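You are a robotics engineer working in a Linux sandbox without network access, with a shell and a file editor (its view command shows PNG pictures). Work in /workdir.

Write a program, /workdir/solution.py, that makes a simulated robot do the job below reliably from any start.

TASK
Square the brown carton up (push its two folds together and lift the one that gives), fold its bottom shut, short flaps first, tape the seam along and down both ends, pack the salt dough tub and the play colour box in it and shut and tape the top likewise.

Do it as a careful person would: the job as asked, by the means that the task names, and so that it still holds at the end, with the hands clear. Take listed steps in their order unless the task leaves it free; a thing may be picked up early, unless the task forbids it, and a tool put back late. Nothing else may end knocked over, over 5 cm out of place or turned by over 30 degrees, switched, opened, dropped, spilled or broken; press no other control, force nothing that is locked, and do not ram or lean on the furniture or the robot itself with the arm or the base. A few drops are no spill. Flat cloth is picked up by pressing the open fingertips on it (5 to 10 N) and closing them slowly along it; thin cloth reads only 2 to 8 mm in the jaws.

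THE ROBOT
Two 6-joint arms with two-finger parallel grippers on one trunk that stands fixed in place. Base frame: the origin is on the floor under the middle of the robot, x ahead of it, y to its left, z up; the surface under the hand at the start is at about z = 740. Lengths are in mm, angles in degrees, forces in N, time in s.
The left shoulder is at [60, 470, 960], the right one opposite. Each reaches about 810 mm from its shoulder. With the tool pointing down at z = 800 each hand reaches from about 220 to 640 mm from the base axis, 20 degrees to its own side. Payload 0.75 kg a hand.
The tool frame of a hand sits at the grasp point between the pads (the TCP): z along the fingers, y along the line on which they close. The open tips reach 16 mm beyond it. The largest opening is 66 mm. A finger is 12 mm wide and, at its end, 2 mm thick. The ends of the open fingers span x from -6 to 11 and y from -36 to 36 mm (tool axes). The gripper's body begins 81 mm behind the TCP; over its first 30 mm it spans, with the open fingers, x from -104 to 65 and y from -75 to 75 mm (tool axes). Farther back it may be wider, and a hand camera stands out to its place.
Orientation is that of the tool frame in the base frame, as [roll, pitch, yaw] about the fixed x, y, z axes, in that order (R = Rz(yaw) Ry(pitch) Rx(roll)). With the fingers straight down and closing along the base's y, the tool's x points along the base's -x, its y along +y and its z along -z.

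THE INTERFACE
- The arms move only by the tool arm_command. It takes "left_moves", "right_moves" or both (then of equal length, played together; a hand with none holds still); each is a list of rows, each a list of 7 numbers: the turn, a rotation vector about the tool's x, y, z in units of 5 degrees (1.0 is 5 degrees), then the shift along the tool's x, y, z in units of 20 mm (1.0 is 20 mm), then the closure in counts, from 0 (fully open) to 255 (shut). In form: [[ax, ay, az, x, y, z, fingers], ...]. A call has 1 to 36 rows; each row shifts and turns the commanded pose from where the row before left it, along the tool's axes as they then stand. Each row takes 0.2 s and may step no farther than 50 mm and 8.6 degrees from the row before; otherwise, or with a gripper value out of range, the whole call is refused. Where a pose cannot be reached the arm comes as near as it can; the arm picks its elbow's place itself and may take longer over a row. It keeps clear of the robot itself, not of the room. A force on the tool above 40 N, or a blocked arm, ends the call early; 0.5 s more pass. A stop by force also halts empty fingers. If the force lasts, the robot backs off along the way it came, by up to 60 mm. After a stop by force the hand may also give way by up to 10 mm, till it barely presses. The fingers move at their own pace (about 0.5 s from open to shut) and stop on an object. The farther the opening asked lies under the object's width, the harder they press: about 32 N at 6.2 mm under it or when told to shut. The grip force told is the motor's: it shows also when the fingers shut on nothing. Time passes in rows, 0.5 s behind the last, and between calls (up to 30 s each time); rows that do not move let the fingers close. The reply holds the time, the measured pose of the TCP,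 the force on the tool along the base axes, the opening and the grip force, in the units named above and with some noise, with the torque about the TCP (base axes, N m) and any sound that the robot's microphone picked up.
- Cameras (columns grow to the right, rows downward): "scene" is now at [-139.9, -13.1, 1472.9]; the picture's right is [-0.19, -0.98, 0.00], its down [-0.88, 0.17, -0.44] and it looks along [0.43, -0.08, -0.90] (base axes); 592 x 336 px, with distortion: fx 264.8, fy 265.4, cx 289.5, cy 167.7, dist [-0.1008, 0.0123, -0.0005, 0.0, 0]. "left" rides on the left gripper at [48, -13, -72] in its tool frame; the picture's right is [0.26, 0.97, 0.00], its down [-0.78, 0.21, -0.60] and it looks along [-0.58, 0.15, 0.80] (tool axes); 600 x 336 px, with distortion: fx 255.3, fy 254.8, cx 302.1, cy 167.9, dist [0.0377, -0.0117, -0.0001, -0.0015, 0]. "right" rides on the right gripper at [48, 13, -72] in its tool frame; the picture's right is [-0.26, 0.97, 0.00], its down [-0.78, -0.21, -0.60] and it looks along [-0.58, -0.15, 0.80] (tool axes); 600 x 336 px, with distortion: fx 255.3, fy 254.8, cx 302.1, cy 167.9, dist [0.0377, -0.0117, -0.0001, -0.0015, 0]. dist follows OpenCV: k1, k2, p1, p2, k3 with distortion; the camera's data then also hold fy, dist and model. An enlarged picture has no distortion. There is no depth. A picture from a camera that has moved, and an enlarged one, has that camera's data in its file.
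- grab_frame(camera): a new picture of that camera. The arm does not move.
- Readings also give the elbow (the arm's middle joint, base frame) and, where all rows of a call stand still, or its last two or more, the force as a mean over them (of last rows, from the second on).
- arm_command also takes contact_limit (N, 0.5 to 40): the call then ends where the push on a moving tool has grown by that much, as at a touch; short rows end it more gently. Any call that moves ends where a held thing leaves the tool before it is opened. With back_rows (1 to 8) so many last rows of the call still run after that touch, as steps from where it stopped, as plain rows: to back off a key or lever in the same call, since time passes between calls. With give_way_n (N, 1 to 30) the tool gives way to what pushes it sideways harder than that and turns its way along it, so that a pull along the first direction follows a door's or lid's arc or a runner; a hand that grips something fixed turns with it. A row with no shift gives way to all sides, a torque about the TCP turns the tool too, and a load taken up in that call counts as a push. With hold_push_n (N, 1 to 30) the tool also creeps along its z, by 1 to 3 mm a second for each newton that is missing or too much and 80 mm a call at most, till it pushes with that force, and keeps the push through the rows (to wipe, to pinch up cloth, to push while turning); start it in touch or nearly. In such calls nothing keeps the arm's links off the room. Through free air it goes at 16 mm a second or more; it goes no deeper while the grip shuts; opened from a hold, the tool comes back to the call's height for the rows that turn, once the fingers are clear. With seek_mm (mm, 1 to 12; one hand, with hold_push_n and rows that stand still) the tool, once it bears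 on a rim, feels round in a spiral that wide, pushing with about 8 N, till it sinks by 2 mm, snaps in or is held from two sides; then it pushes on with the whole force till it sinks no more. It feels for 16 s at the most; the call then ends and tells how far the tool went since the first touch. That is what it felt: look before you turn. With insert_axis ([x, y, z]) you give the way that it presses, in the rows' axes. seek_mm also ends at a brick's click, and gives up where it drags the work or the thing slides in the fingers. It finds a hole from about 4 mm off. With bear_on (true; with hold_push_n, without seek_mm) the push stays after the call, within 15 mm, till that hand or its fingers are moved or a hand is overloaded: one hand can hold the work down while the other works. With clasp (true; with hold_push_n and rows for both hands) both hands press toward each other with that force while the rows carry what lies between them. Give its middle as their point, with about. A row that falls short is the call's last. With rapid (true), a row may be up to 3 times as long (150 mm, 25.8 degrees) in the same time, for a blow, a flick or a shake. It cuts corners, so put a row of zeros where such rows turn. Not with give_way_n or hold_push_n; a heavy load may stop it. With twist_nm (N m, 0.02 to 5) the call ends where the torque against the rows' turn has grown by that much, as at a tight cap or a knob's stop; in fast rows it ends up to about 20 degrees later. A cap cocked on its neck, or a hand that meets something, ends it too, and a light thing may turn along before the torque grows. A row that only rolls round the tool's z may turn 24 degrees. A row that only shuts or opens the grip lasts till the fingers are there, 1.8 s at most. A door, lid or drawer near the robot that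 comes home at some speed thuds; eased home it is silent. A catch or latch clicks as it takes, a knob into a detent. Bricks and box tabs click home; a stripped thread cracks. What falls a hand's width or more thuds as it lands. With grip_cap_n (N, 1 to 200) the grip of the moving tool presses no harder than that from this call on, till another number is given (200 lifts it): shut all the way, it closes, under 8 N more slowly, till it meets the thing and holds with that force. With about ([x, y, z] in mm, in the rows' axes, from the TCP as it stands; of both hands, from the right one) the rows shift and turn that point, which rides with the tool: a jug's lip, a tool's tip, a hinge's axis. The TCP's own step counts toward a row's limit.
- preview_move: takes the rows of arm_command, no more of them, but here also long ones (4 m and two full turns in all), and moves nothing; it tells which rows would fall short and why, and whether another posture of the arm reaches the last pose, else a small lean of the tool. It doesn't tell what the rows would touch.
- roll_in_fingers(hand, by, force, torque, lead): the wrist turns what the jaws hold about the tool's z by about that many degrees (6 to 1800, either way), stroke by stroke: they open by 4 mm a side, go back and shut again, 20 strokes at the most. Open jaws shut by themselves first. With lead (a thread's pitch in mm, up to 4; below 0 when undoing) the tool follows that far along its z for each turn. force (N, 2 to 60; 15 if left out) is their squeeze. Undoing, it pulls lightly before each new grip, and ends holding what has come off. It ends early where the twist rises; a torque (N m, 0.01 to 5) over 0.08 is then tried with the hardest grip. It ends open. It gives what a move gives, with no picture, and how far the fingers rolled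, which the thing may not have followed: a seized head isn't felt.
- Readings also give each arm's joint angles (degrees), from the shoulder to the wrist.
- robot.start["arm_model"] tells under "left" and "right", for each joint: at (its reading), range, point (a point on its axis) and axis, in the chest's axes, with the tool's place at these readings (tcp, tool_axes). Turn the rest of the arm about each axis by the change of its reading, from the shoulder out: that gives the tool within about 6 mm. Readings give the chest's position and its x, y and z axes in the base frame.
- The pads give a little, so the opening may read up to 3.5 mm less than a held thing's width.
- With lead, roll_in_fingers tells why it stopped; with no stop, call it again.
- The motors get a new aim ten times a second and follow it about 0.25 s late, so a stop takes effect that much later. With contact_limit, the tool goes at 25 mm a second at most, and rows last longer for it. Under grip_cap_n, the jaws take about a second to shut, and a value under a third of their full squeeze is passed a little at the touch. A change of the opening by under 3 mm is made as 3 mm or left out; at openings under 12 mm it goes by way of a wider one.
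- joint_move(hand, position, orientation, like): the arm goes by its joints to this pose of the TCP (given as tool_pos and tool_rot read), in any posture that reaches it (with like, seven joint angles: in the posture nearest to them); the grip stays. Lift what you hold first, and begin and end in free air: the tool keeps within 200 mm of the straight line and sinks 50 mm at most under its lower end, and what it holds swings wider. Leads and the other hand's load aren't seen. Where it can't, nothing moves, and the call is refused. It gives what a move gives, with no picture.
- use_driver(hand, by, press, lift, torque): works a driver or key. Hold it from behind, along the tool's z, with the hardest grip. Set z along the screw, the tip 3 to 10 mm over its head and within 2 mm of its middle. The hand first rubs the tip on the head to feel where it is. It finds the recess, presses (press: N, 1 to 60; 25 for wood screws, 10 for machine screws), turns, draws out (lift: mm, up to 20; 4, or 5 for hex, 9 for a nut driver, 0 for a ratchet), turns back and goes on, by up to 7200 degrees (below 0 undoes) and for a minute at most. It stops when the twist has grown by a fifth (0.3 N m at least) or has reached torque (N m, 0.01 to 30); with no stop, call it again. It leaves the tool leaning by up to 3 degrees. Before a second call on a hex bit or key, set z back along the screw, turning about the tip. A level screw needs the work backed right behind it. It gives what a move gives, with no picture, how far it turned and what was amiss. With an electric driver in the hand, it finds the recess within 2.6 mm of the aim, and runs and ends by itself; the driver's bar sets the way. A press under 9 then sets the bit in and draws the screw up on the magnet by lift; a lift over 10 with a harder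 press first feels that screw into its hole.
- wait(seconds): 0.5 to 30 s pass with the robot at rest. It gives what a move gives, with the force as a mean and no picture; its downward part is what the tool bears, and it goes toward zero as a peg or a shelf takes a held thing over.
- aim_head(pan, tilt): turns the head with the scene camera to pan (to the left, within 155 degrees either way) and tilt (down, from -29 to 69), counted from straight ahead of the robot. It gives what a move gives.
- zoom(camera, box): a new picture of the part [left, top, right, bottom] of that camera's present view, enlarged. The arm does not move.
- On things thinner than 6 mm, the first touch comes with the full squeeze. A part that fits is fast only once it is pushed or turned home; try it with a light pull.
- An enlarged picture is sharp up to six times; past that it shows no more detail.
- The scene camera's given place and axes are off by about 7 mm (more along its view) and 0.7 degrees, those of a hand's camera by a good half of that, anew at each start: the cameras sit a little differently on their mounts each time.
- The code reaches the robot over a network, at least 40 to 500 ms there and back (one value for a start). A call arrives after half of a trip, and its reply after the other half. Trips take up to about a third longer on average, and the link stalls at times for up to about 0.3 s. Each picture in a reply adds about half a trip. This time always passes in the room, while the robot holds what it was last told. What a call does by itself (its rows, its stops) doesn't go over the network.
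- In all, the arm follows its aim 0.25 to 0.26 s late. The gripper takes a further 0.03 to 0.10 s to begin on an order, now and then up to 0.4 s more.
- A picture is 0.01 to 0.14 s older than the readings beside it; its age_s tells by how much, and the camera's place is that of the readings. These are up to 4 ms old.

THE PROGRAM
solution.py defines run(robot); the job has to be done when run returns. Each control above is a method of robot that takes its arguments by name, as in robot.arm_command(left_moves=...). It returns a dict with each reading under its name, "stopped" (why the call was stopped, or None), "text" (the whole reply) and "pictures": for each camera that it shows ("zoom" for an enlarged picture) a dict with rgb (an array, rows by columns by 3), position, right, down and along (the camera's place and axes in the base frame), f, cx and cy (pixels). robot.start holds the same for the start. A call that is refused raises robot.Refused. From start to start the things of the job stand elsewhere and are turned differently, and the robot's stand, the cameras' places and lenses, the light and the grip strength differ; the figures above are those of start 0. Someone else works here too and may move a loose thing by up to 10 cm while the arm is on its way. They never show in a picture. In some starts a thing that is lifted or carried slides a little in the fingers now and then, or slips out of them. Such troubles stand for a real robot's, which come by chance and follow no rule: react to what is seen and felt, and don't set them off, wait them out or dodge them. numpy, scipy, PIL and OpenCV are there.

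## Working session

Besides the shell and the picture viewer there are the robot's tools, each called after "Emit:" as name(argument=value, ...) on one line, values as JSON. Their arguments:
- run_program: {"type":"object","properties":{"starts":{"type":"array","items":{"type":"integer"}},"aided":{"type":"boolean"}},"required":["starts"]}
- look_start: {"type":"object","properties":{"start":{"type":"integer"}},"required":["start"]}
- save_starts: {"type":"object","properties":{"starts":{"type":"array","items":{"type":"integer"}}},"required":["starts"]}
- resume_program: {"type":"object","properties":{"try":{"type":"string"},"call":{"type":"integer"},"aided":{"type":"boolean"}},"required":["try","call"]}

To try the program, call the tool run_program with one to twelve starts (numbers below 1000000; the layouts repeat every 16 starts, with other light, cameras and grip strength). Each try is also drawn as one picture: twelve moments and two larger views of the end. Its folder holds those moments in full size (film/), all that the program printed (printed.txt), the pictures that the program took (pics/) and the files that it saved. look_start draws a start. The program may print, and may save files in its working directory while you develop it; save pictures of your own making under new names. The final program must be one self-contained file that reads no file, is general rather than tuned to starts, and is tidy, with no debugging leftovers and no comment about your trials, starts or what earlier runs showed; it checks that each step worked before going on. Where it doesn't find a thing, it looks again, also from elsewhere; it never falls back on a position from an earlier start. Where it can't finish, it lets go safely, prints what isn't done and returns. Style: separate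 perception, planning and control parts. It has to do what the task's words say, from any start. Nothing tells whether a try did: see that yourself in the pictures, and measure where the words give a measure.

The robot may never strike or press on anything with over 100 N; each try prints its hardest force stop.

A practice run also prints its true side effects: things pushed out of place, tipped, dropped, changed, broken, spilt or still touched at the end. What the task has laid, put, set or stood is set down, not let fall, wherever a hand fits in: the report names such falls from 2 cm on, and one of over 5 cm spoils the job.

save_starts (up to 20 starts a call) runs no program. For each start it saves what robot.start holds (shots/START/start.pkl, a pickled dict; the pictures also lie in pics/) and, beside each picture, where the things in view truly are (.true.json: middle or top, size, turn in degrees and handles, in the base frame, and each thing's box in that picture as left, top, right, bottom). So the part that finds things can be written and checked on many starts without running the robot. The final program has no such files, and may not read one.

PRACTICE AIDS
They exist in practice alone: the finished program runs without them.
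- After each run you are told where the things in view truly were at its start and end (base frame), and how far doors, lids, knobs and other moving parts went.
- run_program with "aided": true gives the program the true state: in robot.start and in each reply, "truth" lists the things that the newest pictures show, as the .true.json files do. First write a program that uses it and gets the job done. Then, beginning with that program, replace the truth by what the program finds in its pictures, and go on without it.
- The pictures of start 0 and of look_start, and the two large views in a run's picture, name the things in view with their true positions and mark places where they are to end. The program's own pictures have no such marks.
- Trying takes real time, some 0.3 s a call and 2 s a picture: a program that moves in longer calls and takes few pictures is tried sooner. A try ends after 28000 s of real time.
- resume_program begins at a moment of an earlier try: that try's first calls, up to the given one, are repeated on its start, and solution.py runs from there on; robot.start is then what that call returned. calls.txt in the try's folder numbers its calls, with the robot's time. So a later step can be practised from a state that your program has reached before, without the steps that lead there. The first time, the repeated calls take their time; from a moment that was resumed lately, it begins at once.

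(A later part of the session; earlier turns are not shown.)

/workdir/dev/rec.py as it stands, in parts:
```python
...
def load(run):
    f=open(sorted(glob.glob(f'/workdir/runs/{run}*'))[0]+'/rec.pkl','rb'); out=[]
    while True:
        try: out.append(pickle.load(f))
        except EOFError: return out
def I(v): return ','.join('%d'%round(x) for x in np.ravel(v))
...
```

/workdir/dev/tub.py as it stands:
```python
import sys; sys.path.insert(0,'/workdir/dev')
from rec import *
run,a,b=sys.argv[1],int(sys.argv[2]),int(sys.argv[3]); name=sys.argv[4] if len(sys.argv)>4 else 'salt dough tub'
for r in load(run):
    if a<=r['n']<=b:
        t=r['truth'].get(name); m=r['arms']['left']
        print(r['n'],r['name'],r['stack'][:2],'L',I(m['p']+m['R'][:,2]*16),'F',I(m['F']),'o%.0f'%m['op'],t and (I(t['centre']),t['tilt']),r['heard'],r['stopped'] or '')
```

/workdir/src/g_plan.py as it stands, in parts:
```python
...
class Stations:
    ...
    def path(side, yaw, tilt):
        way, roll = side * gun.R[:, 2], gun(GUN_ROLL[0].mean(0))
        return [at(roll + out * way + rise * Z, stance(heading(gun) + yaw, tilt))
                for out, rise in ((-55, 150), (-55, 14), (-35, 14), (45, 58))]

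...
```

```bash
cd /workdir && cat src/b_control.py src/z_run.py; python3 dev/tub.py 153_start307 456 470
```

```text
# ======================================================================== control

OPEN, SHUT = 0, 255
RESTING_FORCE, SINKING_FORCE = vec(0, 0, -1.7), 4.5


def closure(opening):
    return int(SHUT * (1 - opening / 66))


class Load:
    """What a hand carries: its weight, and in the tool frame its centre of mass and where it bears on the work."""

    def __init__(self, weight=0.0, centre=(0, 0, 0), point=(0, 0, 0)):
        self.weight, self.centre, self.point = weight * Z, vec(*centre), vec(*point)

    def wrench(self, R, push):
        """The force and the twist that the tool must exert to carry the load and make it push."""
        return push + self.weight, (np.cross(R @ self.point, push) + np.cross(R @ self.centre, self.weight)) / 1000


class Arm:
    """What the program knows of one arm: its aim, its command and the play in its joints."""

    load = Load()

    def __init__(self, hand, reading):
        self.hand, self.zero = hand, np.zeros(6)
        self.read(reading)
        self.closure, self.push = OPEN if self.opening > 60 else SHUT, np.zeros(3)
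        self.rebase()

    def read(self, reading):
        get = lambda name: np.array(reading[f'{self.hand}_{name}'], float)
        told = Pose(get('tool_pos'), Rotation.from_euler('xyz', get('tool_rot'), degrees=True).as_matrix())
        self.force, self.opening = get('wrist_force'), float(get('opening'))
        self.q = get('joint angles')[[0, 1, 3, 4, 5, 6]] * MIRROR[self.hand] + self.zero
        self.pose = forward(self.hand, self.q)[0] * self.told(self.q).inverse() * told

    def told(self, q):
        """The pose that the motors tell, and must be told, when the joints truly stand at q."""
        return forward(self.hand, q - self.zero)[0]

    def yielding(self, q):
        return yielding(self.hand, q, *self.load.wrench(forward(self.hand, q)[0].R, self.push))

    def felt_command(self):
        """Where the command must stand, to judge by the measured pose and the motors' force."""
        q = self.measured_joints()
        return self.told(q + yielding(self.hand, q, RESTING_FORCE - self.force)[0])

    def measured_joints(self):
        q = inverse(self.hand, self.pose, self.q)
        return self.q if q is None else q

    def rebase(self, command=None):
        """Aim at the measured pose, after the robot has set its command by itself."""
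        self.aim, self.q_aim, self.trim = self.pose, self.measured_joints(), np.zeros(6)
        self.command, self.unsure = command or self.felt_command(), command is None
        lead, friction = self.yielding(self.q_aim)
        q = inverse(self.hand, self.command, self.q_aim)
        self.play = np.zeros(6) if q is None else np.clip(wrap(q + self.zero - self.q_aim - lead) / friction, -1, 1)

    def row_to(self, aim):
        """One row that brings the tool to aim, allowing for load and friction in the joints."""
        q = inverse(self.hand, within_reach(self.hand, aim), self.q_aim)
        self.play = np.clip(self.play + wrap(q - self.q_aim) / 0.15, -1, 1)
        self.aim, self.q_aim = aim, q
        lead, friction = self.yielding(q)
        return self.row(self.told(q + lead + friction * self.play + self.trim))

    def row(self, command):
        """The row that takes the command there, or as far that way as a row may go."""
        step = self.command.inverse() * command
        shift, spin = step.p, rotvec(step.R)
        shift = shift * min(1, 49.5 / max(np.linalg.norm(shift), 1e-9))
        spin = spin * min(1, 8.5 / max(np.linalg.norm(spin), 1e-9))
        self.command = self.command * Pose(shift, turn(spin))
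        return [*map(float, spin / 5), *map(float, shift / 20), int(self.closure)]

    def point(self, local=TIP):
        return self.pose(local)


class Rig:
    """The robot's two arms and its cameras."""

    def __init__(self, robot):
        self.robot = robot
        self.arms = {hand: Arm(hand, robot.start) for hand in HANDS}
        self.left, self.right = self.arms['left'], self.arms['right']
        self.reply = self.readings = robot.start
        self.heard = ''

    def call(self, name, **arguments):
        self.reply = getattr(self.robot, name)(**arguments)
        self.heard += self.reply['text'].partition('heard:')[2].partition('\n')[0]
        if 'left_tool_pos' in self.reply:
            self.readings = self.reply
            for arm in self.arms.values():
                arm.read(self.reply)
        return self.reply

    def set_zeros(self, calibration):
        for hand, arm in self.arms.items():
            arm.zero = calibration.joints(hand)
            arm.read(self.readings)
            arm.rebase(arm.command)

    def swing(self, arm, pose):
        """Go to a pose by the joints, through free air."""
        q = inverse(arm.hand, within_reach(arm.hand, pose))
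        command = arm.told(q + arm.yielding(q)[0])
        self.call('joint_move', hand=arm.hand, position=command.p.tolist(),
                  orientation=Rotation.from_matrix(command.R).as_euler('xyz', degrees=True).tolist(),
                  like=np.insert(q * MIRROR[arm.hand], 2, 0).tolist())
        if self.reply['stopped']:
            self.recover(arm)
            raise Stopped('a swing was stopped')
        arm.rebase(command)

    def move(self, paths, step=30.0, spin=6.0, ease=True, **options):
        """Lead one arm or both through lists of poses, in step with each other."""
        paths = {arm: [path] if isinstance(path, Pose) else list(path) for arm, path in paths.items()}
        legs = max(len(path) for path in paths.values())
        last = {arm: arm.aim for arm in paths}
        moments = []
        for leg in range(legs):
            goal = {arm: path[min(leg, len(path) - 1)] for arm, path in paths.items()}
            length = max(max(np.linalg.norm(goal[arm].p - last[arm].p) / step,
                             np.linalg.norm(rotvec(last[arm].R.T @ goal[arm].R)) / spin) for arm in paths)
            count = max(1, int(np.ceil(length - 1e-6)))
            shares = list(np.arange(1, count + 1) / count)
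            if ease and leg == legs - 1 and length * step / count > 12:
                shares.insert(-1, 1 - 0.2 / count)
            moments += [{arm: last[arm].toward(goal[arm], share) for arm in paths} for share in shares]
            last = goal
        for first in range(0, len(moments), 36):
            self.play(moments[first:first + 36], **options)

    def travel(self, goals, **options):
        """Go straight to far poses, each wrist turning the way round that its joints allow."""
        paths = {}
        for arm, goal in goals.items():
            q = inverse(arm.hand, within_reach(arm.hand, goal))
            paths[arm] = [at(arm.aim(TIP) + (goal(TIP) - arm.aim(TIP)) * share,
                             forward(arm.hand, arm.q_aim + (q - arm.q_aim) * share)[0].R)
                          for share in (1 / 3, 2 / 3, 1)]
        self.move(paths, **options)

    def play(self, moments, **options):
        """Send one call's worth of aims."""
        rows = {f'{arm.hand}_moves': [arm.row_to(moment[arm]) for moment in moments] for arm in moments[0]}
        reply = self.call('arm_command', **rows, **options)
        if reply['stopped']:
            self.recover(*moments[0])
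            raise Stopped(reply['stopped'])
        for arm in moments[0]:
            if f'{arm.hand} hand out of reach' in reply['text']:
                aim = arm.aim
                arm.rebase()
                if np.linalg.norm(arm.aim.p - aim.p) > 40:
                    raise Stopped('a hand fell short of its aim')

    def recover(self, *moved):
        """Take up the commands again after a stop. A hand that was only holding something down presses again."""
        others_reset = "row's line" not in self.reply['stopped']
        for arm in self.arms.values():
            aim = arm.aim
            if arm in moved or others_reset:
                arm.rebase()
            if arm not in moved and others_reset and arm.push.any():
                self.call('arm_command', **{f'{arm.hand}_moves': [arm.row_to(aim) for _ in range(2)]})

    def resync(self, arm):
        """In free air, tell the arm its command anew if a stop has left that uncertain."""
        if arm.unsure:
            self.swing(arm, arm.aim)

    def settle(self, *arms, within=1.5, tries=3):
        """Trim the joints till the tool rests where it is aimed."""
        for _ in range(tries):
            off = [arm for arm in arms if np.linalg.norm(arm.point() - arm.aim(TIP)) > within]
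            if not off:
                break
            for arm in off:
                error = wrap(arm.q_aim - arm.measured_joints())
                wrong = np.abs(error) > 0.07
                back = wrong & (error * arm.play < 0)
                arm.trim += np.where(wrong, error, 0)
                arm.play = np.where(back, np.sign(error) * 0.7, arm.play)
            self.play([{arm: arm.aim for arm in off}])

    def grip(self, arm, closure, **options):
        arm.closure = closure
        self.call('arm_command', **{f'{arm.hand}_moves': [[0, 0, 0, 0, 0, 0, int(closure)]]}, **options)
        return arm.opening

    def press(self, arm, push):
        """Stand still and exert this force."""
        arm.push = np.array(push, float)
        self.move({arm: [arm.aim, arm.aim]})

    def touch(self, arm, depth, force=3.5):
        """Sink straight down, by depth at the most, till the tool meets something. True if it did."""
        friction_to_come = max(0.0, SINKING_FORCE - arm.push[2] - arm.force[2])
        rows = [arm.row(arm.command - 4 * Z) for _ in range(int(np.ceil(depth / 4)))]
        reply = self.call('arm_command', **{f'{arm.hand}_moves': rows}, contact_limit=force + friction_to_come)
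        stopped = reply['stopped']
        if not stopped:
            arm.rebase(arm.command)
        elif "row's line" in stopped:
            arm.rebase(arm.command + (arm.felt_command().p - arm.command.p) * Z)
        else:
            arm.rebase()
        arm.unsure = True
        return bool(stopped)


def run(robot):
    """Do the whole job; where a step fails for good, let go and tell what is left undone."""
    job = Job(robot)
    steps = job.steps()
    for done, (_, step) in enumerate(steps):
        try:
            step()
        except Exception as trouble:
            job.give_up()
            print(f'Stopped: {trouble}. Not done: ' + '; '.join(name for name, _ in steps[done:]) + '.')
            return
    print('The carton is packed, and taped at the bottom and the top.')
456 zoom ['see_carton:2276', 'attempt:2285'] L 333,330,994 F 6,-4,2 o40 ('354,252,771', 0)  
457 arm_command ['pick:1601', 'stow:2314'] L 335,241,872 F 2,0,3 o66 ('354,252,771', 0)  
458 grab_frame ['pick:1602', 'stow:2314'] L 335,241,872 F 2,0,3 o66 ('354,252,771', 0)  
459 arm_command ['pick:1607', 'stow:2314'] L 353,223,843 F 1,-1,4 o66 ('354,252,771', 0)  
460 arm_command ['pick:1608', 'stow:2314'] L 358,216,806 F -3,5,15 o66 ('357,250,773', 4)  
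461 arm_command ['pick:1609', 'stow:2314'] L 372,238,803 F 3,3,25 o66 ('364,263,778', 24)  
462 arm_command ['pick:1609', 'stow:2314'] L 358,252,785 F 8,-2,26 o66 ('345,266,776', 60)  
463 arm_command ['pick:1609', 'stow:2314'] L 355,253,786 F 12,-2,21 o66 ('342,267,776', 60)  
464 arm_command ['pick:1611', 'stow:2314'] L 352,252,786 F 8,-1,26 o66 ('340,266,776', 60)  
465 grab_frame ['persist:1498', 'pack:2337'] L 352,252,786 F 8,-1,26 o66 ('340,266,776', 60)  
466 arm_command ['let_go:1624', 'back_off:1523'] L 351,252,786 F 12,-3,24 o66 ('339,266,776', 60)  
467 arm_command ['back_off:1524', 'persist:1498'] L 319,274,787 F 6,-3,-4 o66 ('317,278,766', 87)  
468 arm_command ['rest:1586', 'back_off:1525'] L 344,237,945 F 0,0,-5 o66 ('317,278,766', 87)  
469 arm_command ['rest:1587', 'back_off:1525'] L 332,327,995 F -6,2,-3 o66 ('317,278,766', 87)  
470 zoom ['see_carton:2276', 'attempt:2330'] L 332,327,995 F -6,2,-3 o66 ('317,278,766', 87)  
```

```bash
cd /workdir && cat dev/x_full.py; cat dev/b.sh; cat dev/x_drop.py; cat dev/rec.py; ls runs/153_start307 | head -80
```

```text
def brief():
    b=truebox(); return (str(b[1].round().astype(int)) if b else '')+' '+' '.join(''.join(w[0] for w in n.split()[2:])+'=%.0f'%t['now'] for n,t in sorted(TRUTH.items()) if 'now' in t and 'carton' in n and abs(t['now'])>2.5 and abs(t['now']-90)>3)+' t%d'%TRUTH['brown carton']['tilt']
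def carton(tag=''):
    if tag and 'brown carton' in TRUTH: log('   T',tag,brief())
def wrap_m(cls,name,after=None,before=None):
    f=getattr(cls,name)
    def g(self,*a,**k):
        before and before(self,*a,**k)
        r=f(self,*a,**k); after and after(self,r,*a,**k); return r
    setattr(cls,name,g)
def _zoomed(name,after):
    f=getattr(Eyes,name)
    def g(self,*a,**k):
        z=self.zoom; got=[]
        self.zoom=lambda *aa:(got.append(z(*aa)),got[-1])[1]
        try: r=f(self,*a,**k)
        finally: del self.zoom
        keep(name,got[0].rgb[:,:,::-1]); _pk.dump(_pack((got[0],self.tints,a,dict(TRUTH),r),set()),open(f"{D['calls']:04d}_{name}.pkl",'wb')); after(r,*a,**k); return r
    setattr(Eyes,name,g)
_tc=tape_contrast
FORCE_FAR=False
def tape_contrast(view,table,c,places):
    r=_tc(view,table,c,places); name='seam' if len(places)>5 else 'near' if places[0][0]>0 else 'far'
    _pk.dump(_pack((view,table,c,dict(TRUTH),r),set()),open(f"{D['calls']:04d}_{name}.pkl",'wb')); log('  ',D['calls'],'taped',name,round(float(r),3))
    return 1 if FORCE_FAR and name=='far' else r
def _in(r,thing,c):
    t=TRUTH.get(thing.name); log('  ',D['calls'],'inside',r,t and (true_box().inverse()(t['centre']),t['tilt']))
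_zoomed('inside',_in)
wrap_m(Job,'back_off',before=lambda self,*a:(log('  ',D['calls'],'BACK OFF',repr(D.get('why'))[:110]),keep('backoff',self.eyes.view('scene').rgb[:,:,::-1]),carton('back')))
def _stop_init(self,*a): Exception.__init__(self,*a); D['why']=(_where(),a)
Stopped.__init__=_stop_init
wrap_m(Job,'fold_short_flaps',after=lambda self,r,*a:(self.rig.call('wait',seconds=.5),carton('short')))
wrap_m(Job,'fold_long_flaps',after=lambda self,r:log('   held z',self.felt(self.left).inverse()(self.left.point())))
wrap_m(Job,'survey',after=lambda self,r:log('stations',*[s.p[:2] for s in (self.stations.squaring,self.stations.taping,self.stations.packing)],'edge',self.map.edge))
_wr=within_reach
def within_reach(h,p):
    r=_wr(h,p); d=np.linalg.norm(r.p-p.p)
    if d>3 and D.get('wr')!=_where(): D['wr']=_where(); log('   REACH',h,_where(),round(d))
    return r
def _sq(self,r,place,angle,height):
    log('  ',D['calls'],'lift_fold',round(angle),height,'->','up' if r else 'NO')
wrap_m(Job,'lift_fold',after=_sq)
def _lt(self,r):
    log('  ',D['calls'],'lay_tape',r,D.pop('snaps',[]))
wrap_m(Job,'lay_tape',after=_lt)
_r3=Job.roll
def _roll3(self,*a,**k):
    r=_r3(self,*a,**k)
    if 'snap' in self.rig.reply['text']: D.setdefault('snaps',[]).append(tuple(int(v) for v in a[:2]))
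    return r
Job.roll=_roll3
def gunstr():
    t=TRUTH.get('red tape gun'); return t and f"true {vec(*t['centre'])} y{t['yaw']:.0f} t{t['tilt']:.0f} h{t['handles'][0][2]:.0f}"
def _fg(r,view,table):
    g=r[0]; keep('fallen',draw(view,placed(g,GUN_RED+GUN_ROLL+GUN_TAPE) if g else []))
    if view.focal[0]>700 or not r[1]: log('  ',D['calls'],'fallen',g and (g.p.round(),round(heading(g)),g.R[2].round(1)),r[1],gunstr())
wrap_fn('fallen_gun',_fg)
for _n in ('topple_gun','fetch_gun'): wrap_m(Job,_n,after=lambda self,r,g,_n=_n:log('  ',D['calls'],_n,gunstr()))
Job.gun_fell=False
#!/bin/bash
# build the debugging version: b.sh ["run-prefixes" ck|- -] [until]; an experiment(job) or extra hooks may be given in $X (a file)
cd /workdir; st=""; if [ -n "$1" ] && [ "$1" != - ]; then for p in $1; do for d in runs/$p*; do [ -f $d/ck_$2.txt ] || continue; read n s < $d/ck_$2.txt; st="$st $s"; echo -n "$(basename $d):$n  "; done; done; echo; fi
{ cat src/a_base.py src/d_things.py src/c_calibration.py src/e_sight.py $(ls src/f_*.py 2>/dev/null) src/g_plan.py src/b_control.py src/h_job.py dev/dbg2.py dev/hooks.py $X; echo "STATE='$st'.split()"; echo "UNTIL=${3:-None}"; } > solution.py; python3 -m pyflakes solution.py 2>/dev/null | grep -v "unable to detect\|redefinition\|imported but"; python3 -m py_compile solution.py
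def tubstr():
    t=TRUTH['salt dough tub']; return f"{vec(*t['centre'])} tilt {t['tilt']} yaw {t['yaw']}"
def experiment(job):
    rig,arm=job.rig,job.left
    for k,(h,side,op) in enumerate(((150,0,66),(150,0,58),(120,(0,25,0),60),(150,(25,0,0),58),(150,(0,-25,0),57),(90,(-25,0,0),58))):
        job.see_carton(OPEN_END,SHUT_END); job.find(TUB); log('before',tubstr())
        job.pick(arm,TUB,[PACKING[TUB]])
        rig.move({arm:[arm.aim+15*Z,arm.aim+h*Z]},step=15)
        if side:
            s=vec(*side); rig.move({arm:arm.aim-s})
            rows=[arm.row_to(arm.aim+s)]; arm.closure=closure(op); rows+=[arm.row_to(arm.aim+s) for _ in range(2)]
            rig.call('arm_command',left_moves=rows)
        job.let_go(arm,op); rig.call('wait',seconds=2); arm.closure=OPEN; job.rest(arm)
        v=job.eyes.zoom([ZONES['left']],0); log('after',k,tubstr())
        if TRUTH['salt dough tub']['tilt']>45:
            keep('lying',v.rgb[:,:,::-1]); break
"""rec.py run first last [flags]: the flight recorder. flags: l r (hands, in the true carton's frame; w = world), g (gun), f (flaps), c (only rows where the carton moved)"""
import sys,pickle,glob,numpy as np
from scipy.spatial.transform import Rotation
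def load(run):
    f=open(sorted(glob.glob(f'/workdir/runs/{run}*'))[0]+'/rec.pkl','rb'); out=[]
    while True:
        try: out.append(pickle.load(f))
        except EOFError: return out
def I(v): return ','.join('%d'%round(x) for x in np.ravel(v))
def box(T):
    if 'brown carton' not in T: return None
    t=T['brown carton']; y=np.radians(t['yaw']); a=np.array([np.cos(y),np.sin(y),0])
    if t['tilt']<45:
        y+=np.pi/2; return np.array(t['centre'],float),Rotation.from_rotvec([0,0,(y+np.pi/2)%np.pi-np.pi/2]).as_matrix()
    a*=np.sign(a[1]); b=np.cross([0,0,1],a); f=np.array(t['centre'])
    ins=np.array([t['centre'] for n,t in T.items() if (n.endswith(' wall') or 'inside' in n) and 'centre' in t] or [f]).mean(0); side=np.sign((ins-f)@b)
    return f+side*b*71.75,np.column_stack([a,b,[0,0,1]])
if __name__=='__main__':
    run,a,b=sys.argv[1],int(sys.argv[2]),int(sys.argv[3]); fl=sys.argv[4] if len(sys.argv)>4 else 'lr'
    T={}; last=None
    for r in load(run):
        if 'brown carton' in r['truth']: T={k:v for k,v in T.items() if 'carton' not in k or 'flap' in k}
        T.update(r['truth'])
        if not a<=r['n']<=b: continue
        B=box(T); s=f"{r['n']} {r['stack'][1 if r['stack'] and r['stack'][0].startswith(('roll','clasp')) and len(r['stack'])>1 else 0] if r['stack'] else ''}"
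        key=None
        if B: key=np.r_[B[0],np.degrees(np.arctan2(B[1][1,0],B[1][0,0]))]; s+=' B'+I(key)+('' if 'brown carton' in r['truth'] else '?')+(' t%d'%T['brown carton']['tilt'] if T['brown carton']['tilt'] not in(0,90) else '')
        if 'c' in fl:
            if last is not None and key is not None and np.abs(key-last).max()<3 and not r['stopped']: continue
            last=key
        p0,R0=(np.zeros(3),np.eye(3)) if 'w' in fl or not B else B
        for h in('left','right'):
            if h[0] in fl:
                m=r['arms'][h]; tip=m['p']+m['R'][:,2]*16; aim=m['ap']+m['aR'][:,2]*16
                s+=f" {h[0].upper()}{I(R0.T@(tip-p0))} e{I(R0.T@(tip-aim))} F{I(R0.T@m['F'])}"+(' o%d'%m['op'] if 'o' in fl else '')
        if 'k' in fl and r['hold']:
            m=r['arms']['right']; hp,hR=r['hold']; s+=' K'+I(R0.T@(m['p']+m['R']@hR.T@(np.array([141.5,-50.5,0])-hp)-p0))
        if 'g' in fl and 'red tape gun' in T: g=T['red tape gun']; s+=f" G{I(g['centre'])} y{g['yaw']:.0f} t{g['tilt']:.0f}"+('' if 'red tape gun' in r['truth'] else '?')
        if 'f' in fl: s+=' '+' '.join(''.join(w[0] for w in n.split()[2:])+'%.0f'%t['now'] for n,t in sorted(T.items()) if 'now' in t and 'carton' in n and abs(t['now'])>2.5 and abs(t['now']-90)>2)
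        print(s+(' '+r['heard'][:10] if r['heard'] else '')+(' STOP' if r['stopped'] else ''))
0045_carton.png
0047_gun.png
0049_tub.png
0051_box.png
0059_tub.png
0061_tub.png
0075_tub.png
0076_box.png
0078_box.png
0093_box.png
0095_carton.png
0110_carton.png
0112_tube.pkl
0112_tube.png
0113_carton.png
0154_tube.pkl
0154_tube.png
0167_carton.pkl
0167_carton.png
0194_carton.pkl
0194_carton.png
0242_carton.pkl
0242_carton.png
0244_gun.png
0246_gun.png
0257_backoff.png
0263_fallen.png
0264_fallen.png
0266_gun.png
0267_carton.pkl
0267_carton.png
0269_gun.png
0271_gun.png
0285_held.png
0335_held.png
0344_gun.png
0345_carton.pkl
0345_carton.png
0347_seam.pkl
0350_near.pkl
0351_far.pkl
0355_carton.pkl
0355_carton.png
0380_carton.pkl
0380_carton.png
0407_carton.pkl
0407_carton.png
0435_carton.pkl
0435_carton.png
0436_seam.pkl
0437_carton.pkl
0437_carton.png
0439_carton.pkl
0439_carton.png
0440_tub.png
0441_carton.pkl
0441_carton.png
0456_carton.pkl
0456_carton.png
0458_tub.png
0465_backoff.png
0470_carton.pkl
0470_carton.png
0471_inside.pkl
0471_inside.png
0472_tub.png
0474_tub.png
0481_tub.png
0489_tub.png
0497_tub.png
0505_tub.png
0509_crash.png
calls.txt
ck_1.txt
ck_2.txt
ck_3.txt
ck_4.txt
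ck_5.txt
ck_6.txt
ck_7.txt
```

```bash
cd /workdir && python3 dev/rec.py 153_start307 455 469 lwo; python3 - <<'E'
import sys; sys.path.insert(0,'dev')
from rec import *
for r in load('153_start307'):
    if 457<=r['n']<=464:
        m=r['arms']['left']; print(r['n'],{k:(np.round(v,1).tolist() if hasattr(v,'shape') and v.size<7 else None) for k,v in m.items() if k not in('R','aR')}, np.round(Rotation.from_matrix(m['aR']).as_euler('xyz',degrees=True)), np.round(Rotation.from_matrix(m['R']).as_euler('xyz',degrees=True)))
E
sed -n 457,462p runs/153_start307/calls.txt | cut -c1-300
```

```text
455 rest:1587 B343,27,797,86 t93 L333,330,994 e3,-10,4 F6,-4,2 o40
456 see_carton:2276 B343,27,797,86 t93 L333,330,994 e3,-10,4 F6,-4,2 o40
457 pick:1601 B343,27,797,86 t93 L335,241,872 e2,-25,13 F2,0,3 o66
458 pick:1602 B343,27,797,86 t93 L335,241,872 e2,-25,13 F2,0,3 o66
459 pick:1607 B343,27,797,86 t93 L353,223,843 e2,-27,14 F1,-1,4 o66
460 pick:1608 B343,27,797,86 t93 L358,216,806 e7,-33,22 F-3,5,15 o66
461 pick:1609 B343,27,797,86 t93 L372,238,803 e21,-12,19 F3,3,25 o66
462 pick:1609 B343,27,797,86 t93 L358,252,785 e7,3,1 F8,-2,26 o66
463 pick:1609 B343,27,797,86 t93 L355,253,786 e4,3,2 F12,-2,21 o66
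464 pick:1611 B343,27,797,86 t93 L352,252,786 e1,3,2 F8,-1,26 o65
465 persist:1498 B343,27,797,86 t93 L352,252,786 e1,3,2 F8,-1,26 o65
466 let_go:1624 B343,27,797,86 t93 L351,252,786 e0,3,2 F12,-3,24 o66
467 back_off:1524 B343,27,797,86 t93 L319,274,787 e-24,18,-25 F6,-3,-4 o66
468 rest:1586 B343,27,797,86 t93 L344,237,945 e1,-19,15 F0,0,-5 o66
469 rest:1587 B343,27,797,86 t93 L332,327,995 e2,-13,5 F-6,2,-3 o66
457 {'p': [330.5, 245.8, 886.1], 'ap': [328.3, 269.0, 873.8], 'F': [1.7, 0.1, 3.0], 'push': [0.0, 0.0, 0.0], 'op': None, 'q': [-37.1, -3.4, 134.1, -10.8, 25.4, 12.9], 'qa': [-36.0, -2.9, 135.0, -2.9, 28.0, 6.3], 'qm': [-37.0, -3.4, 134.1, -10.9, 25.3, 13.1], 'qc': [-38.6, -3.5, 135.3, 3.0, 27.6, 7.3], 'zero': [2.2, 0.5, -0.2, -6.1, 0.1, -0.7], 'T': [0.1, 0.1, 0.0]} [180.  20. 140.] [-177.   25.  140.]
458 {'p': [330.5, 245.8, 886.1], 'ap': [328.3, 269.0, 873.8], 'F': [1.7, 0.1, 3.0], 'push': [0.0, 0.0, 0.0], 'op': None, 'q': [-37.1, -3.4, 134.1, -10.8, 25.4, 12.9], 'qa': [-36.0, -2.9, 135.0, -2.9, 28.0, 6.3], 'qm': [-37.0, -3.4, 134.1, -10.9, 25.3, 13.1], 'qc': [-38.6, -3.5, 135.3, 3.0, 27.6, 7.3], 'zero': [2.2, 0.5, -0.2, -6.1, 0.1, -0.7], 'T': [0.1, 0.1, 0.0]} [180.  20. 140.] [-177.   25.  140.]
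459 {'p': [348.1, 227.8, 858.0], 'ap': [346.9, 253.3, 844.0], 'F': [0.8, -0.9, 4.3], 'push': [0.0, 0.0, 0.0], 'op': None, 'q': [-37.9, 4.7, 131.2, -12.2, 19.8, 14.0], 'qa': [-36.4, 5.6, 131.9, -3.2, 22.6, 6.4], 'qm': [-37.9, 4.7, 131.2, -12.1, 19.8, 13.9], 'qc': [-38.9, 4.9, 132.2, 2.7, 22.3, 7.4], 'zero': [2.2, 0.5, -0.2, -6.1, 0.1, -0.7], 'T': [0.1, 0.1, 0.0]} [180.  20. 140.] [-177.   25.  139.]
460 {'p': [352.9, 221.4, 819.9], 'ap': [346.9, 253.3, 799.0], 'F': [-3.0, 4.7, 15.1], 'push': [0.0, 0.0, 0.0], 'op': None, 'q': [-38.3, 11.8, 132.1, -20.5, 10.9, 22.7], 'qa': [-36.4, 13.4, 133.5, -5.4, 13.2, 8.7], 'qm': [-38.3, 11.9, 132.0, -20.7, 10.9, 22.9], 'qc': [-38.9, 12.7, 133.9, 0.5, 12.8, 9.7], 'zero': [2.2, 0.5, -0.2, -6.1, 0.1, -0.7], 'T': [0.4, -0.3, 0.1]} [180.  20. 140.] [-177.   26.  139.]
461 {'p': [366.3, 242.1, 817.2], 'ap': [346.9, 253.3, 799.0], 'F': [2.6, 2.9, 25.3], 'push': [0.0, 0.0, 0.0], 'op': None, 'q': [-36.5, 12.1, 131.9, -1.8, 11.1, 5.3], 'qa': [-36.4, 13.4, 133.5, -5.4, 13.2, 8.7], 'qm': [-36.5, 12.1, 132.0, -1.8, 10.9, 5.3], 'qc': [-36.4, 14.3, 135.4, 16.1, 15.3, -5.1], 'zero': [2.2, 0.5, -0.2, -6.1, 0.1, -0.7], 'T': [0.4, -0.7, -0.2]} [180.  20. 140.] [179.  25. 140.]
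462 {'p': [353.2, 255.9, 800.3], 'ap': [346.9, 253.3, 799.0], 'F': [7.5, -1.8, 26.2], 'push': [0.0, 0.0, 0.0], 'op': None, 'q': [-35.7, 13.6, 132.9, -3.7, 13.3, 5.9], 'qa': [-36.4, 13.4, 133.5, -5.4, 13.2, 8.7], 'qm': [-35.6, 13.5, 132.9, -4.0, 13.3, 6.1], 'qc': [-36.4, 15.6, 137.0, 12.1, 17.6, -1.2], 'zero': [2.2, 0.5, -0.2, -6.1, 0.1, -0.7], 'T': [-0.5, -0.1, 0.0]} [180.  20. 140.] [-180.   20.  142.]
463 {'p': [350.3, 256.3, 800.7], 'ap': [346.9, 253.3, 799.0], 'F': [12.1, -2.1, 21.3], 'push': [0.0, 0.0, 0.0], 'op': None, 'q': [-35.7, 13.2, 133.3, -5.0, 13.7, 8.3], 'qa': [-36.4, 13.4, 133.5, -5.4, 13.2, 8.7], 'qm': [-35.7, 13.2, 133.2, -4.8, 13.6, 8.2], 'qc': [-37.6, 14.5, 137.5, 10.7, 17.3, 1.3], 'zero': [2.2, 0.5, -0.2, -6.1, 0.1, -0.7], 'T': [-0.2, -0.2, 0.2]} [180.  20. 140.] [180.  20. 141.]
464 {'p': [347.8, 256.0, 800.6], 'ap': [346.9, 253.3, 799.0], 'F': [8.5, -1.2, 25.6], 'push': [0.0, 0.0, 0.0], 'op': None, 'q': [-35.9, 13.1, 133.6, -5.6, 13.7, 9.0], 'qa': [-36.4, 13.4, 133.5, -5.4, 13.2, 8.7], 'qm': [-35.9, 13.1, 133.6, -5.8, 13.6, 9.3], 'qc': [-37.6, 14.5, 137.5, 10.7, 17.3, 1.3], 'zero': [2.2, 0.5, -0.2, -6.1, 0.1, -0.7], 'T': [-0.2, -0.0, 0.1]} [180.  20. 140.] [-180.   20.  140.]
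457 676.3 s arm_command
458 676.5 s grab_frame
459 678.0 s arm_command
460 680.4 s arm_command
461 681.1 s arm_command
462 681.9 s arm_command
```

View /workdir/runs/153_start307/0465_backoff.png

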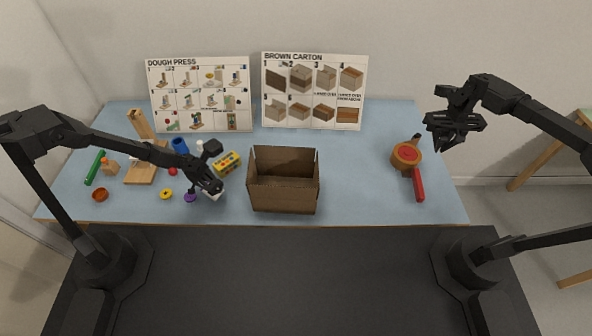

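```bash
cd /workdir && python3 dev/rec.py 153_start307 405 457 lwo | cut -c1-150; python3 - <<'E'
import sys; sys.path.insert(0,'dev')
from rec import *
for r in load('153_start307'):
    if 428<=r['n']<=457:
        m=r['arms']['left']; print(r['n'],r['name'] if 'name' in r else '',*[k+I(m[k]) for k in ('qa','qm','qc')], r.get('text','')[:100])
print(r.keys())
E
```

```text
405 rest:1586 B352,-91,859,93 L341,33,984 e-4,-11,36 F1,-2,-4 o66
406 rest:1587 B352,-91,859,93 L332,328,996 e2,-12,6 F6,-3,0 o66
407 see_carton:2276 B352,-91,859,93 L332,328,996 e2,-12,6 F6,-3,0 o66
408 carry:2254 B352,-91,859,93 L330,29,980 e-9,-13,31 F0,1,3 o13
409 carry:2255 B352,-91,859,93 L334,7,883 e-6,-25,37 F-3,5,4 o13
410 carry:2256 B353,-101,859,94 L335,-4,863 e-5,-26,37 F-4,5,6 o13
411 carry:2257 B353,-101,859,94 L335,20,824 e-5,-3,-2 F1,-1,2 o13
412 carry:2257 B353,-101,859,94 L340,24,824 e0,1,-2 F0,-1,-5 o13
413 carry:2257 B353,-101,859,94 L341,22,827 e1,0,1 F-1,0,-6 o13
414 carry:2259 B355,-92,859,94 L343,6,830 e2,-2,4 F-5,9,5 o13
415 carry:2259 B356,-92,859,94 L344,6,830 e3,-2,4 F-5,14,6 o14
416 carry:2259 B356,-92,859,94 L345,6,830 e4,-2,4 F-4,16,6 o13
417 carry:2262 B352,-90,871,94 L342,7,842 e0,0,1 F5,5,-9 o13
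418 carry:2262 B351,-90,898,95 L340,5,866 e-1,0,0 F5,5,-8 o13
419 carry:2262 B353,-92,909,95 L342,4,880 e0,-1,3 F-7,15,6 o13
420 carry:2262 B376,-91,937,94 t121 L343,4,878 e2,-1,4 F-4,12,4 o13
421 carry:2262 B409,-87,949,94 t151 L343,5,876 e4,-1,4 F2,8,2 o13
422 carry:2262 B300,-93,943,94 t179 L341,6,874 e4,1,3 F2,7,0 o13
423 carry:2262 B327,-92,919,94 t149 L339,6,872 e5,1,1 F4,5,-7 o13
424 carry:2262 B340,-91,889,94 t119 L338,6,877 e6,2,3 F5,4,-7 o13
425 carry:2262 B337,-92,854,95 L337,6,877 e6,2,2 F5,5,-8 o13
426 carry:2262 B335,-92,838,95 L334,5,862 e4,2,3 F4,5,-9 o13
427 carry:2262 B338,-93,813,95 t91 L336,5,838 e4,0,4 F-4,14,4 o13
428 carry:2262 B338,-93,800,95 t91 L336,5,824 e4,-1,4 F-4,16,5 o13
429 carry:2262 B339,-93,795,95 t91 L339,6,817 e6,-1,6 F-6,16,7 o13
430 carry:2268 B340,-93,794,95 L339,6,817 e8,-1,6 F0,2,6 o14
431 carry:2269 B337,-93,798,95 t93 L332,25,818 e2,0,2 F3,-4,-8 o13
432 carry:2270 B337,-93,798,95 t93 L341,51,943 e7,9,-4 F4,-6,-5 o13
433 rest:1586 B337,-93,798,95 t93 L328,32,975 e-6,-10,28 F-1,2,-4 o13
434 rest:1587 B337,-93,798,95 t93 L332,328,996 e2,-12,6 F6,-2,2 o13
435 see_carton:2276 B337,-93,798,95 t93 L332,328,996 e2,-12,6 F6,-2,2 o13
436 attempt:2303 B337,-93,798,95 t93 L332,328,996 e2,-12,6 F6,-2,2 o13
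437 see_carton:2276 B337,-93,798,95 t93 L332,328,996 e2,-12,6 F6,-2,2 o13
438  B337,-93,798,95 t93 L332,328,995 e2,-12,5 F6,-3,1 o13
439 see_carton:2276 B337,-93,798,95 t93 L332,328,995 e2,-12,5 F6,-3,1 o13
440 find:1569 B337,-93,798,95 t93 L332,328,995 e2,-12,5 F6,-3,1 o13
441 see_carton:2276 B337,-93,798,95 t93 L332,328,995 e2,-12,5 F6,-3,1 o13
442 drag:1840 B337,-93,798,95 t93 L312,-12,975 e-10,-15,37 F-6,13,-4 o66
443 drag:1841 B337,-93,798,95 t93 L314,-18,909 e-8,-21,36 F0,-2,3 o66
444 drag:1842 B337,-93,798,95 t93 L323,4,871 e1,1,-2 F-2,5,1 o66
445 drag:1842 B337,-93,798,95 t93 L320,4,870 e-2,1,-3 F5,-8,-3 o66
446 drag:1842 B337,-93,798,95 t93 L322,0,877 e1,-3,4 F0,-1,-4 o66
447 drag:1844 B333,-96,798,92 t93 L324,-1,879 e2,-4,6 F3,-6,0 o2
448 drag:1848 B341,23,807,86 t93 L343,124,879 e-2,-7,3 F5,-9,2 o2
449 attempt:2293 B343,29,810,87 t93 L344,130,878 e-1,-1,3 F-5,5,6 o2
450 attempt:2293 B344,29,809,87 t93 L346,129,878 e1,-2,3 F-8,5,12 o2
451 attempt:2293 B343,30,810,86 t93 L344,131,878 e-1,-1,3 F2,-5,12 o2
452 let_go:1624 B343,27,797,86 t93 L348,138,872 e3,6,-3 F-1,0,3 o40
453 leave_flap:1853 B343,27,797,86 t93 L350,142,942 e5,10,-11 F0,0,-5 o40
454 rest:1586 B343,27,797,86 t93 L345,124,979 e0,-7,26 F0,0,-4 o40
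455 rest:1587 B343,27,797,86 t93 L333,330,994 e3,-10,4 F6,-4,2 o40
456 see_carton:2276 B343,27,797,86 t93 L333,330,994 e3,-10,4 F6,-4,2 o40
457 pick:1601 B343,27,797,86 t93 L335,241,872 e2,-25,13 F2,0,3 o66
428 arm_command qa-44,44,114,-132,64,-106 qm-44,43,114,-132,64,-106 qc-45,44,116,-125,63,-104 
429 arm_command qa-44,45,114,-133,65,-105 qm-44,45,113,-132,64,-106 qc-45,45,115,-125,63,-103 
430 arm_command qa-44,45,114,-133,65,-105 qm-43,45,113,-132,65,-106 qc-44,46,117,-125,63,-103 
431 arm_command qa-42,44,117,-131,67,-104 qm-42,43,117,-131,67,-105 qc-41,43,121,-123,65,-102 
432 arm_command qa-40,20,123,-121,57,-122 qm-38,20,124,-120,58,-121 qc-38,19,126,-112,55,-121 
433 arm_command qa-40,20,123,-121,57,-122 qm-41,18,122,-122,59,-122 qc-41,18,123,-114,57,-122 
434 arm_command qa-26,-10,112,0,78,-26 qm-25,-12,112,-4,75,-22 qc-28,-12,112,6,78,-25 
435 zoom qa-26,-10,112,0,78,-26 qm-25,-12,112,-4,75,-22 qc-28,-12,112,6,78,-25 
436 zoom qa-26,-10,112,0,78,-26 qm-25,-12,112,-4,75,-22 qc-28,-12,112,6,78,-25 
437 zoom qa-26,-10,112,0,78,-26 qm-25,-12,112,-4,75,-22 qc-28,-12,112,6,78,-25 
438 wait qa-26,-10,112,0,78,-26 qm-25,-12,113,-4,75,-22 qc-28,-12,112,6,78,-25 
439 zoom qa-26,-10,112,0,78,-26 qm-25,-12,113,-4,75,-22 qc-28,-12,112,6,78,-25 
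440 zoom qa-26,-10,112,0,78,-26 qm-25,-12,113,-4,75,-22 qc-28,-12,112,6,78,-25 
441 zoom qa-26,-10,112,0,78,-26 qm-25,-12,113,-4,75,-22 qc-28,-12,112,6,78,-25 
442 arm_command qa-61,39,51,0,90,-65 qm-62,36,50,-1,89,-65 qc-63,38,50,6,90,-65 
443 arm_command qa-61,41,60,0,79,-65 qm-62,38,58,-1,78,-65 qc-63,40,61,6,78,-65 
444 arm_command qa-61,41,60,0,79,-65 qm-60,41,60,0,79,-65 qc-61,43,63,7,79,-65 
445 arm_command qa-61,41,60,0,79,-65 qm-61,41,61,0,79,-65 qc-62,41,63,7,79,-65 
446 arm_command qa-61,41,60,0,79,-65 qm-61,41,60,0,79,-65 qc-61,41,62,7,79,-65 
447 arm_command qa-61,41,60,0,79,-65 qm-61,41,60,0,78,-66 qc-61,41,62,7,79,-65 
448 arm_command qa-50,22,92,0,66,-50 qm-50,22,92,-2,64,-49 qc-50,22,94,7,66,-49 
449 arm_command qa-50,22,92,0,66,-50 qm-50,22,92,0,66,-50 qc-50,24,93,9,67,-51 
450 arm_command qa-50,22,92,0,66,-50 qm-50,22,91,0,66,-50 qc-50,24,93,9,67,-50 
451 arm_command qa-50,22,92,0,66,-50 qm-50,22,92,0,65,-50 qc-50,23,95,9,66,-50 
452 arm_command qa-50,22,92,0,66,-50 qm-49,22,93,1,65,-50 qc-50,23,95,9,66,-50 
453 arm_command qa-50,18,84,0,79,-50 qm-49,18,85,1,78,-50 qc-50,19,85,9,80,-50 
454 arm_command qa-50,18,84,0,79,-50 qm-50,14,84,-2,77,-48 qc-52,15,83,6,79,-49 
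455 arm_command qa-26,-10,112,0,78,-26 qm-25,-12,113,-4,75,-22 qc-28,-12,112,6,78,-25 
456 zoom qa-26,-10,112,0,78,-26 qm-25,-12,113,-4,75,-22 qc-28,-12,112,6,78,-25 
457 arm_command qa-36,-3,135,-3,28,6 qm-37,-3,134,-11,25,13 qc-39,-3,135,3,28,7 
dict_keys(['n', 'name', 'where', 'stack', 't', 'stopped', 'heard', 'arms', 'truth', 'carton', 'hold'])
```

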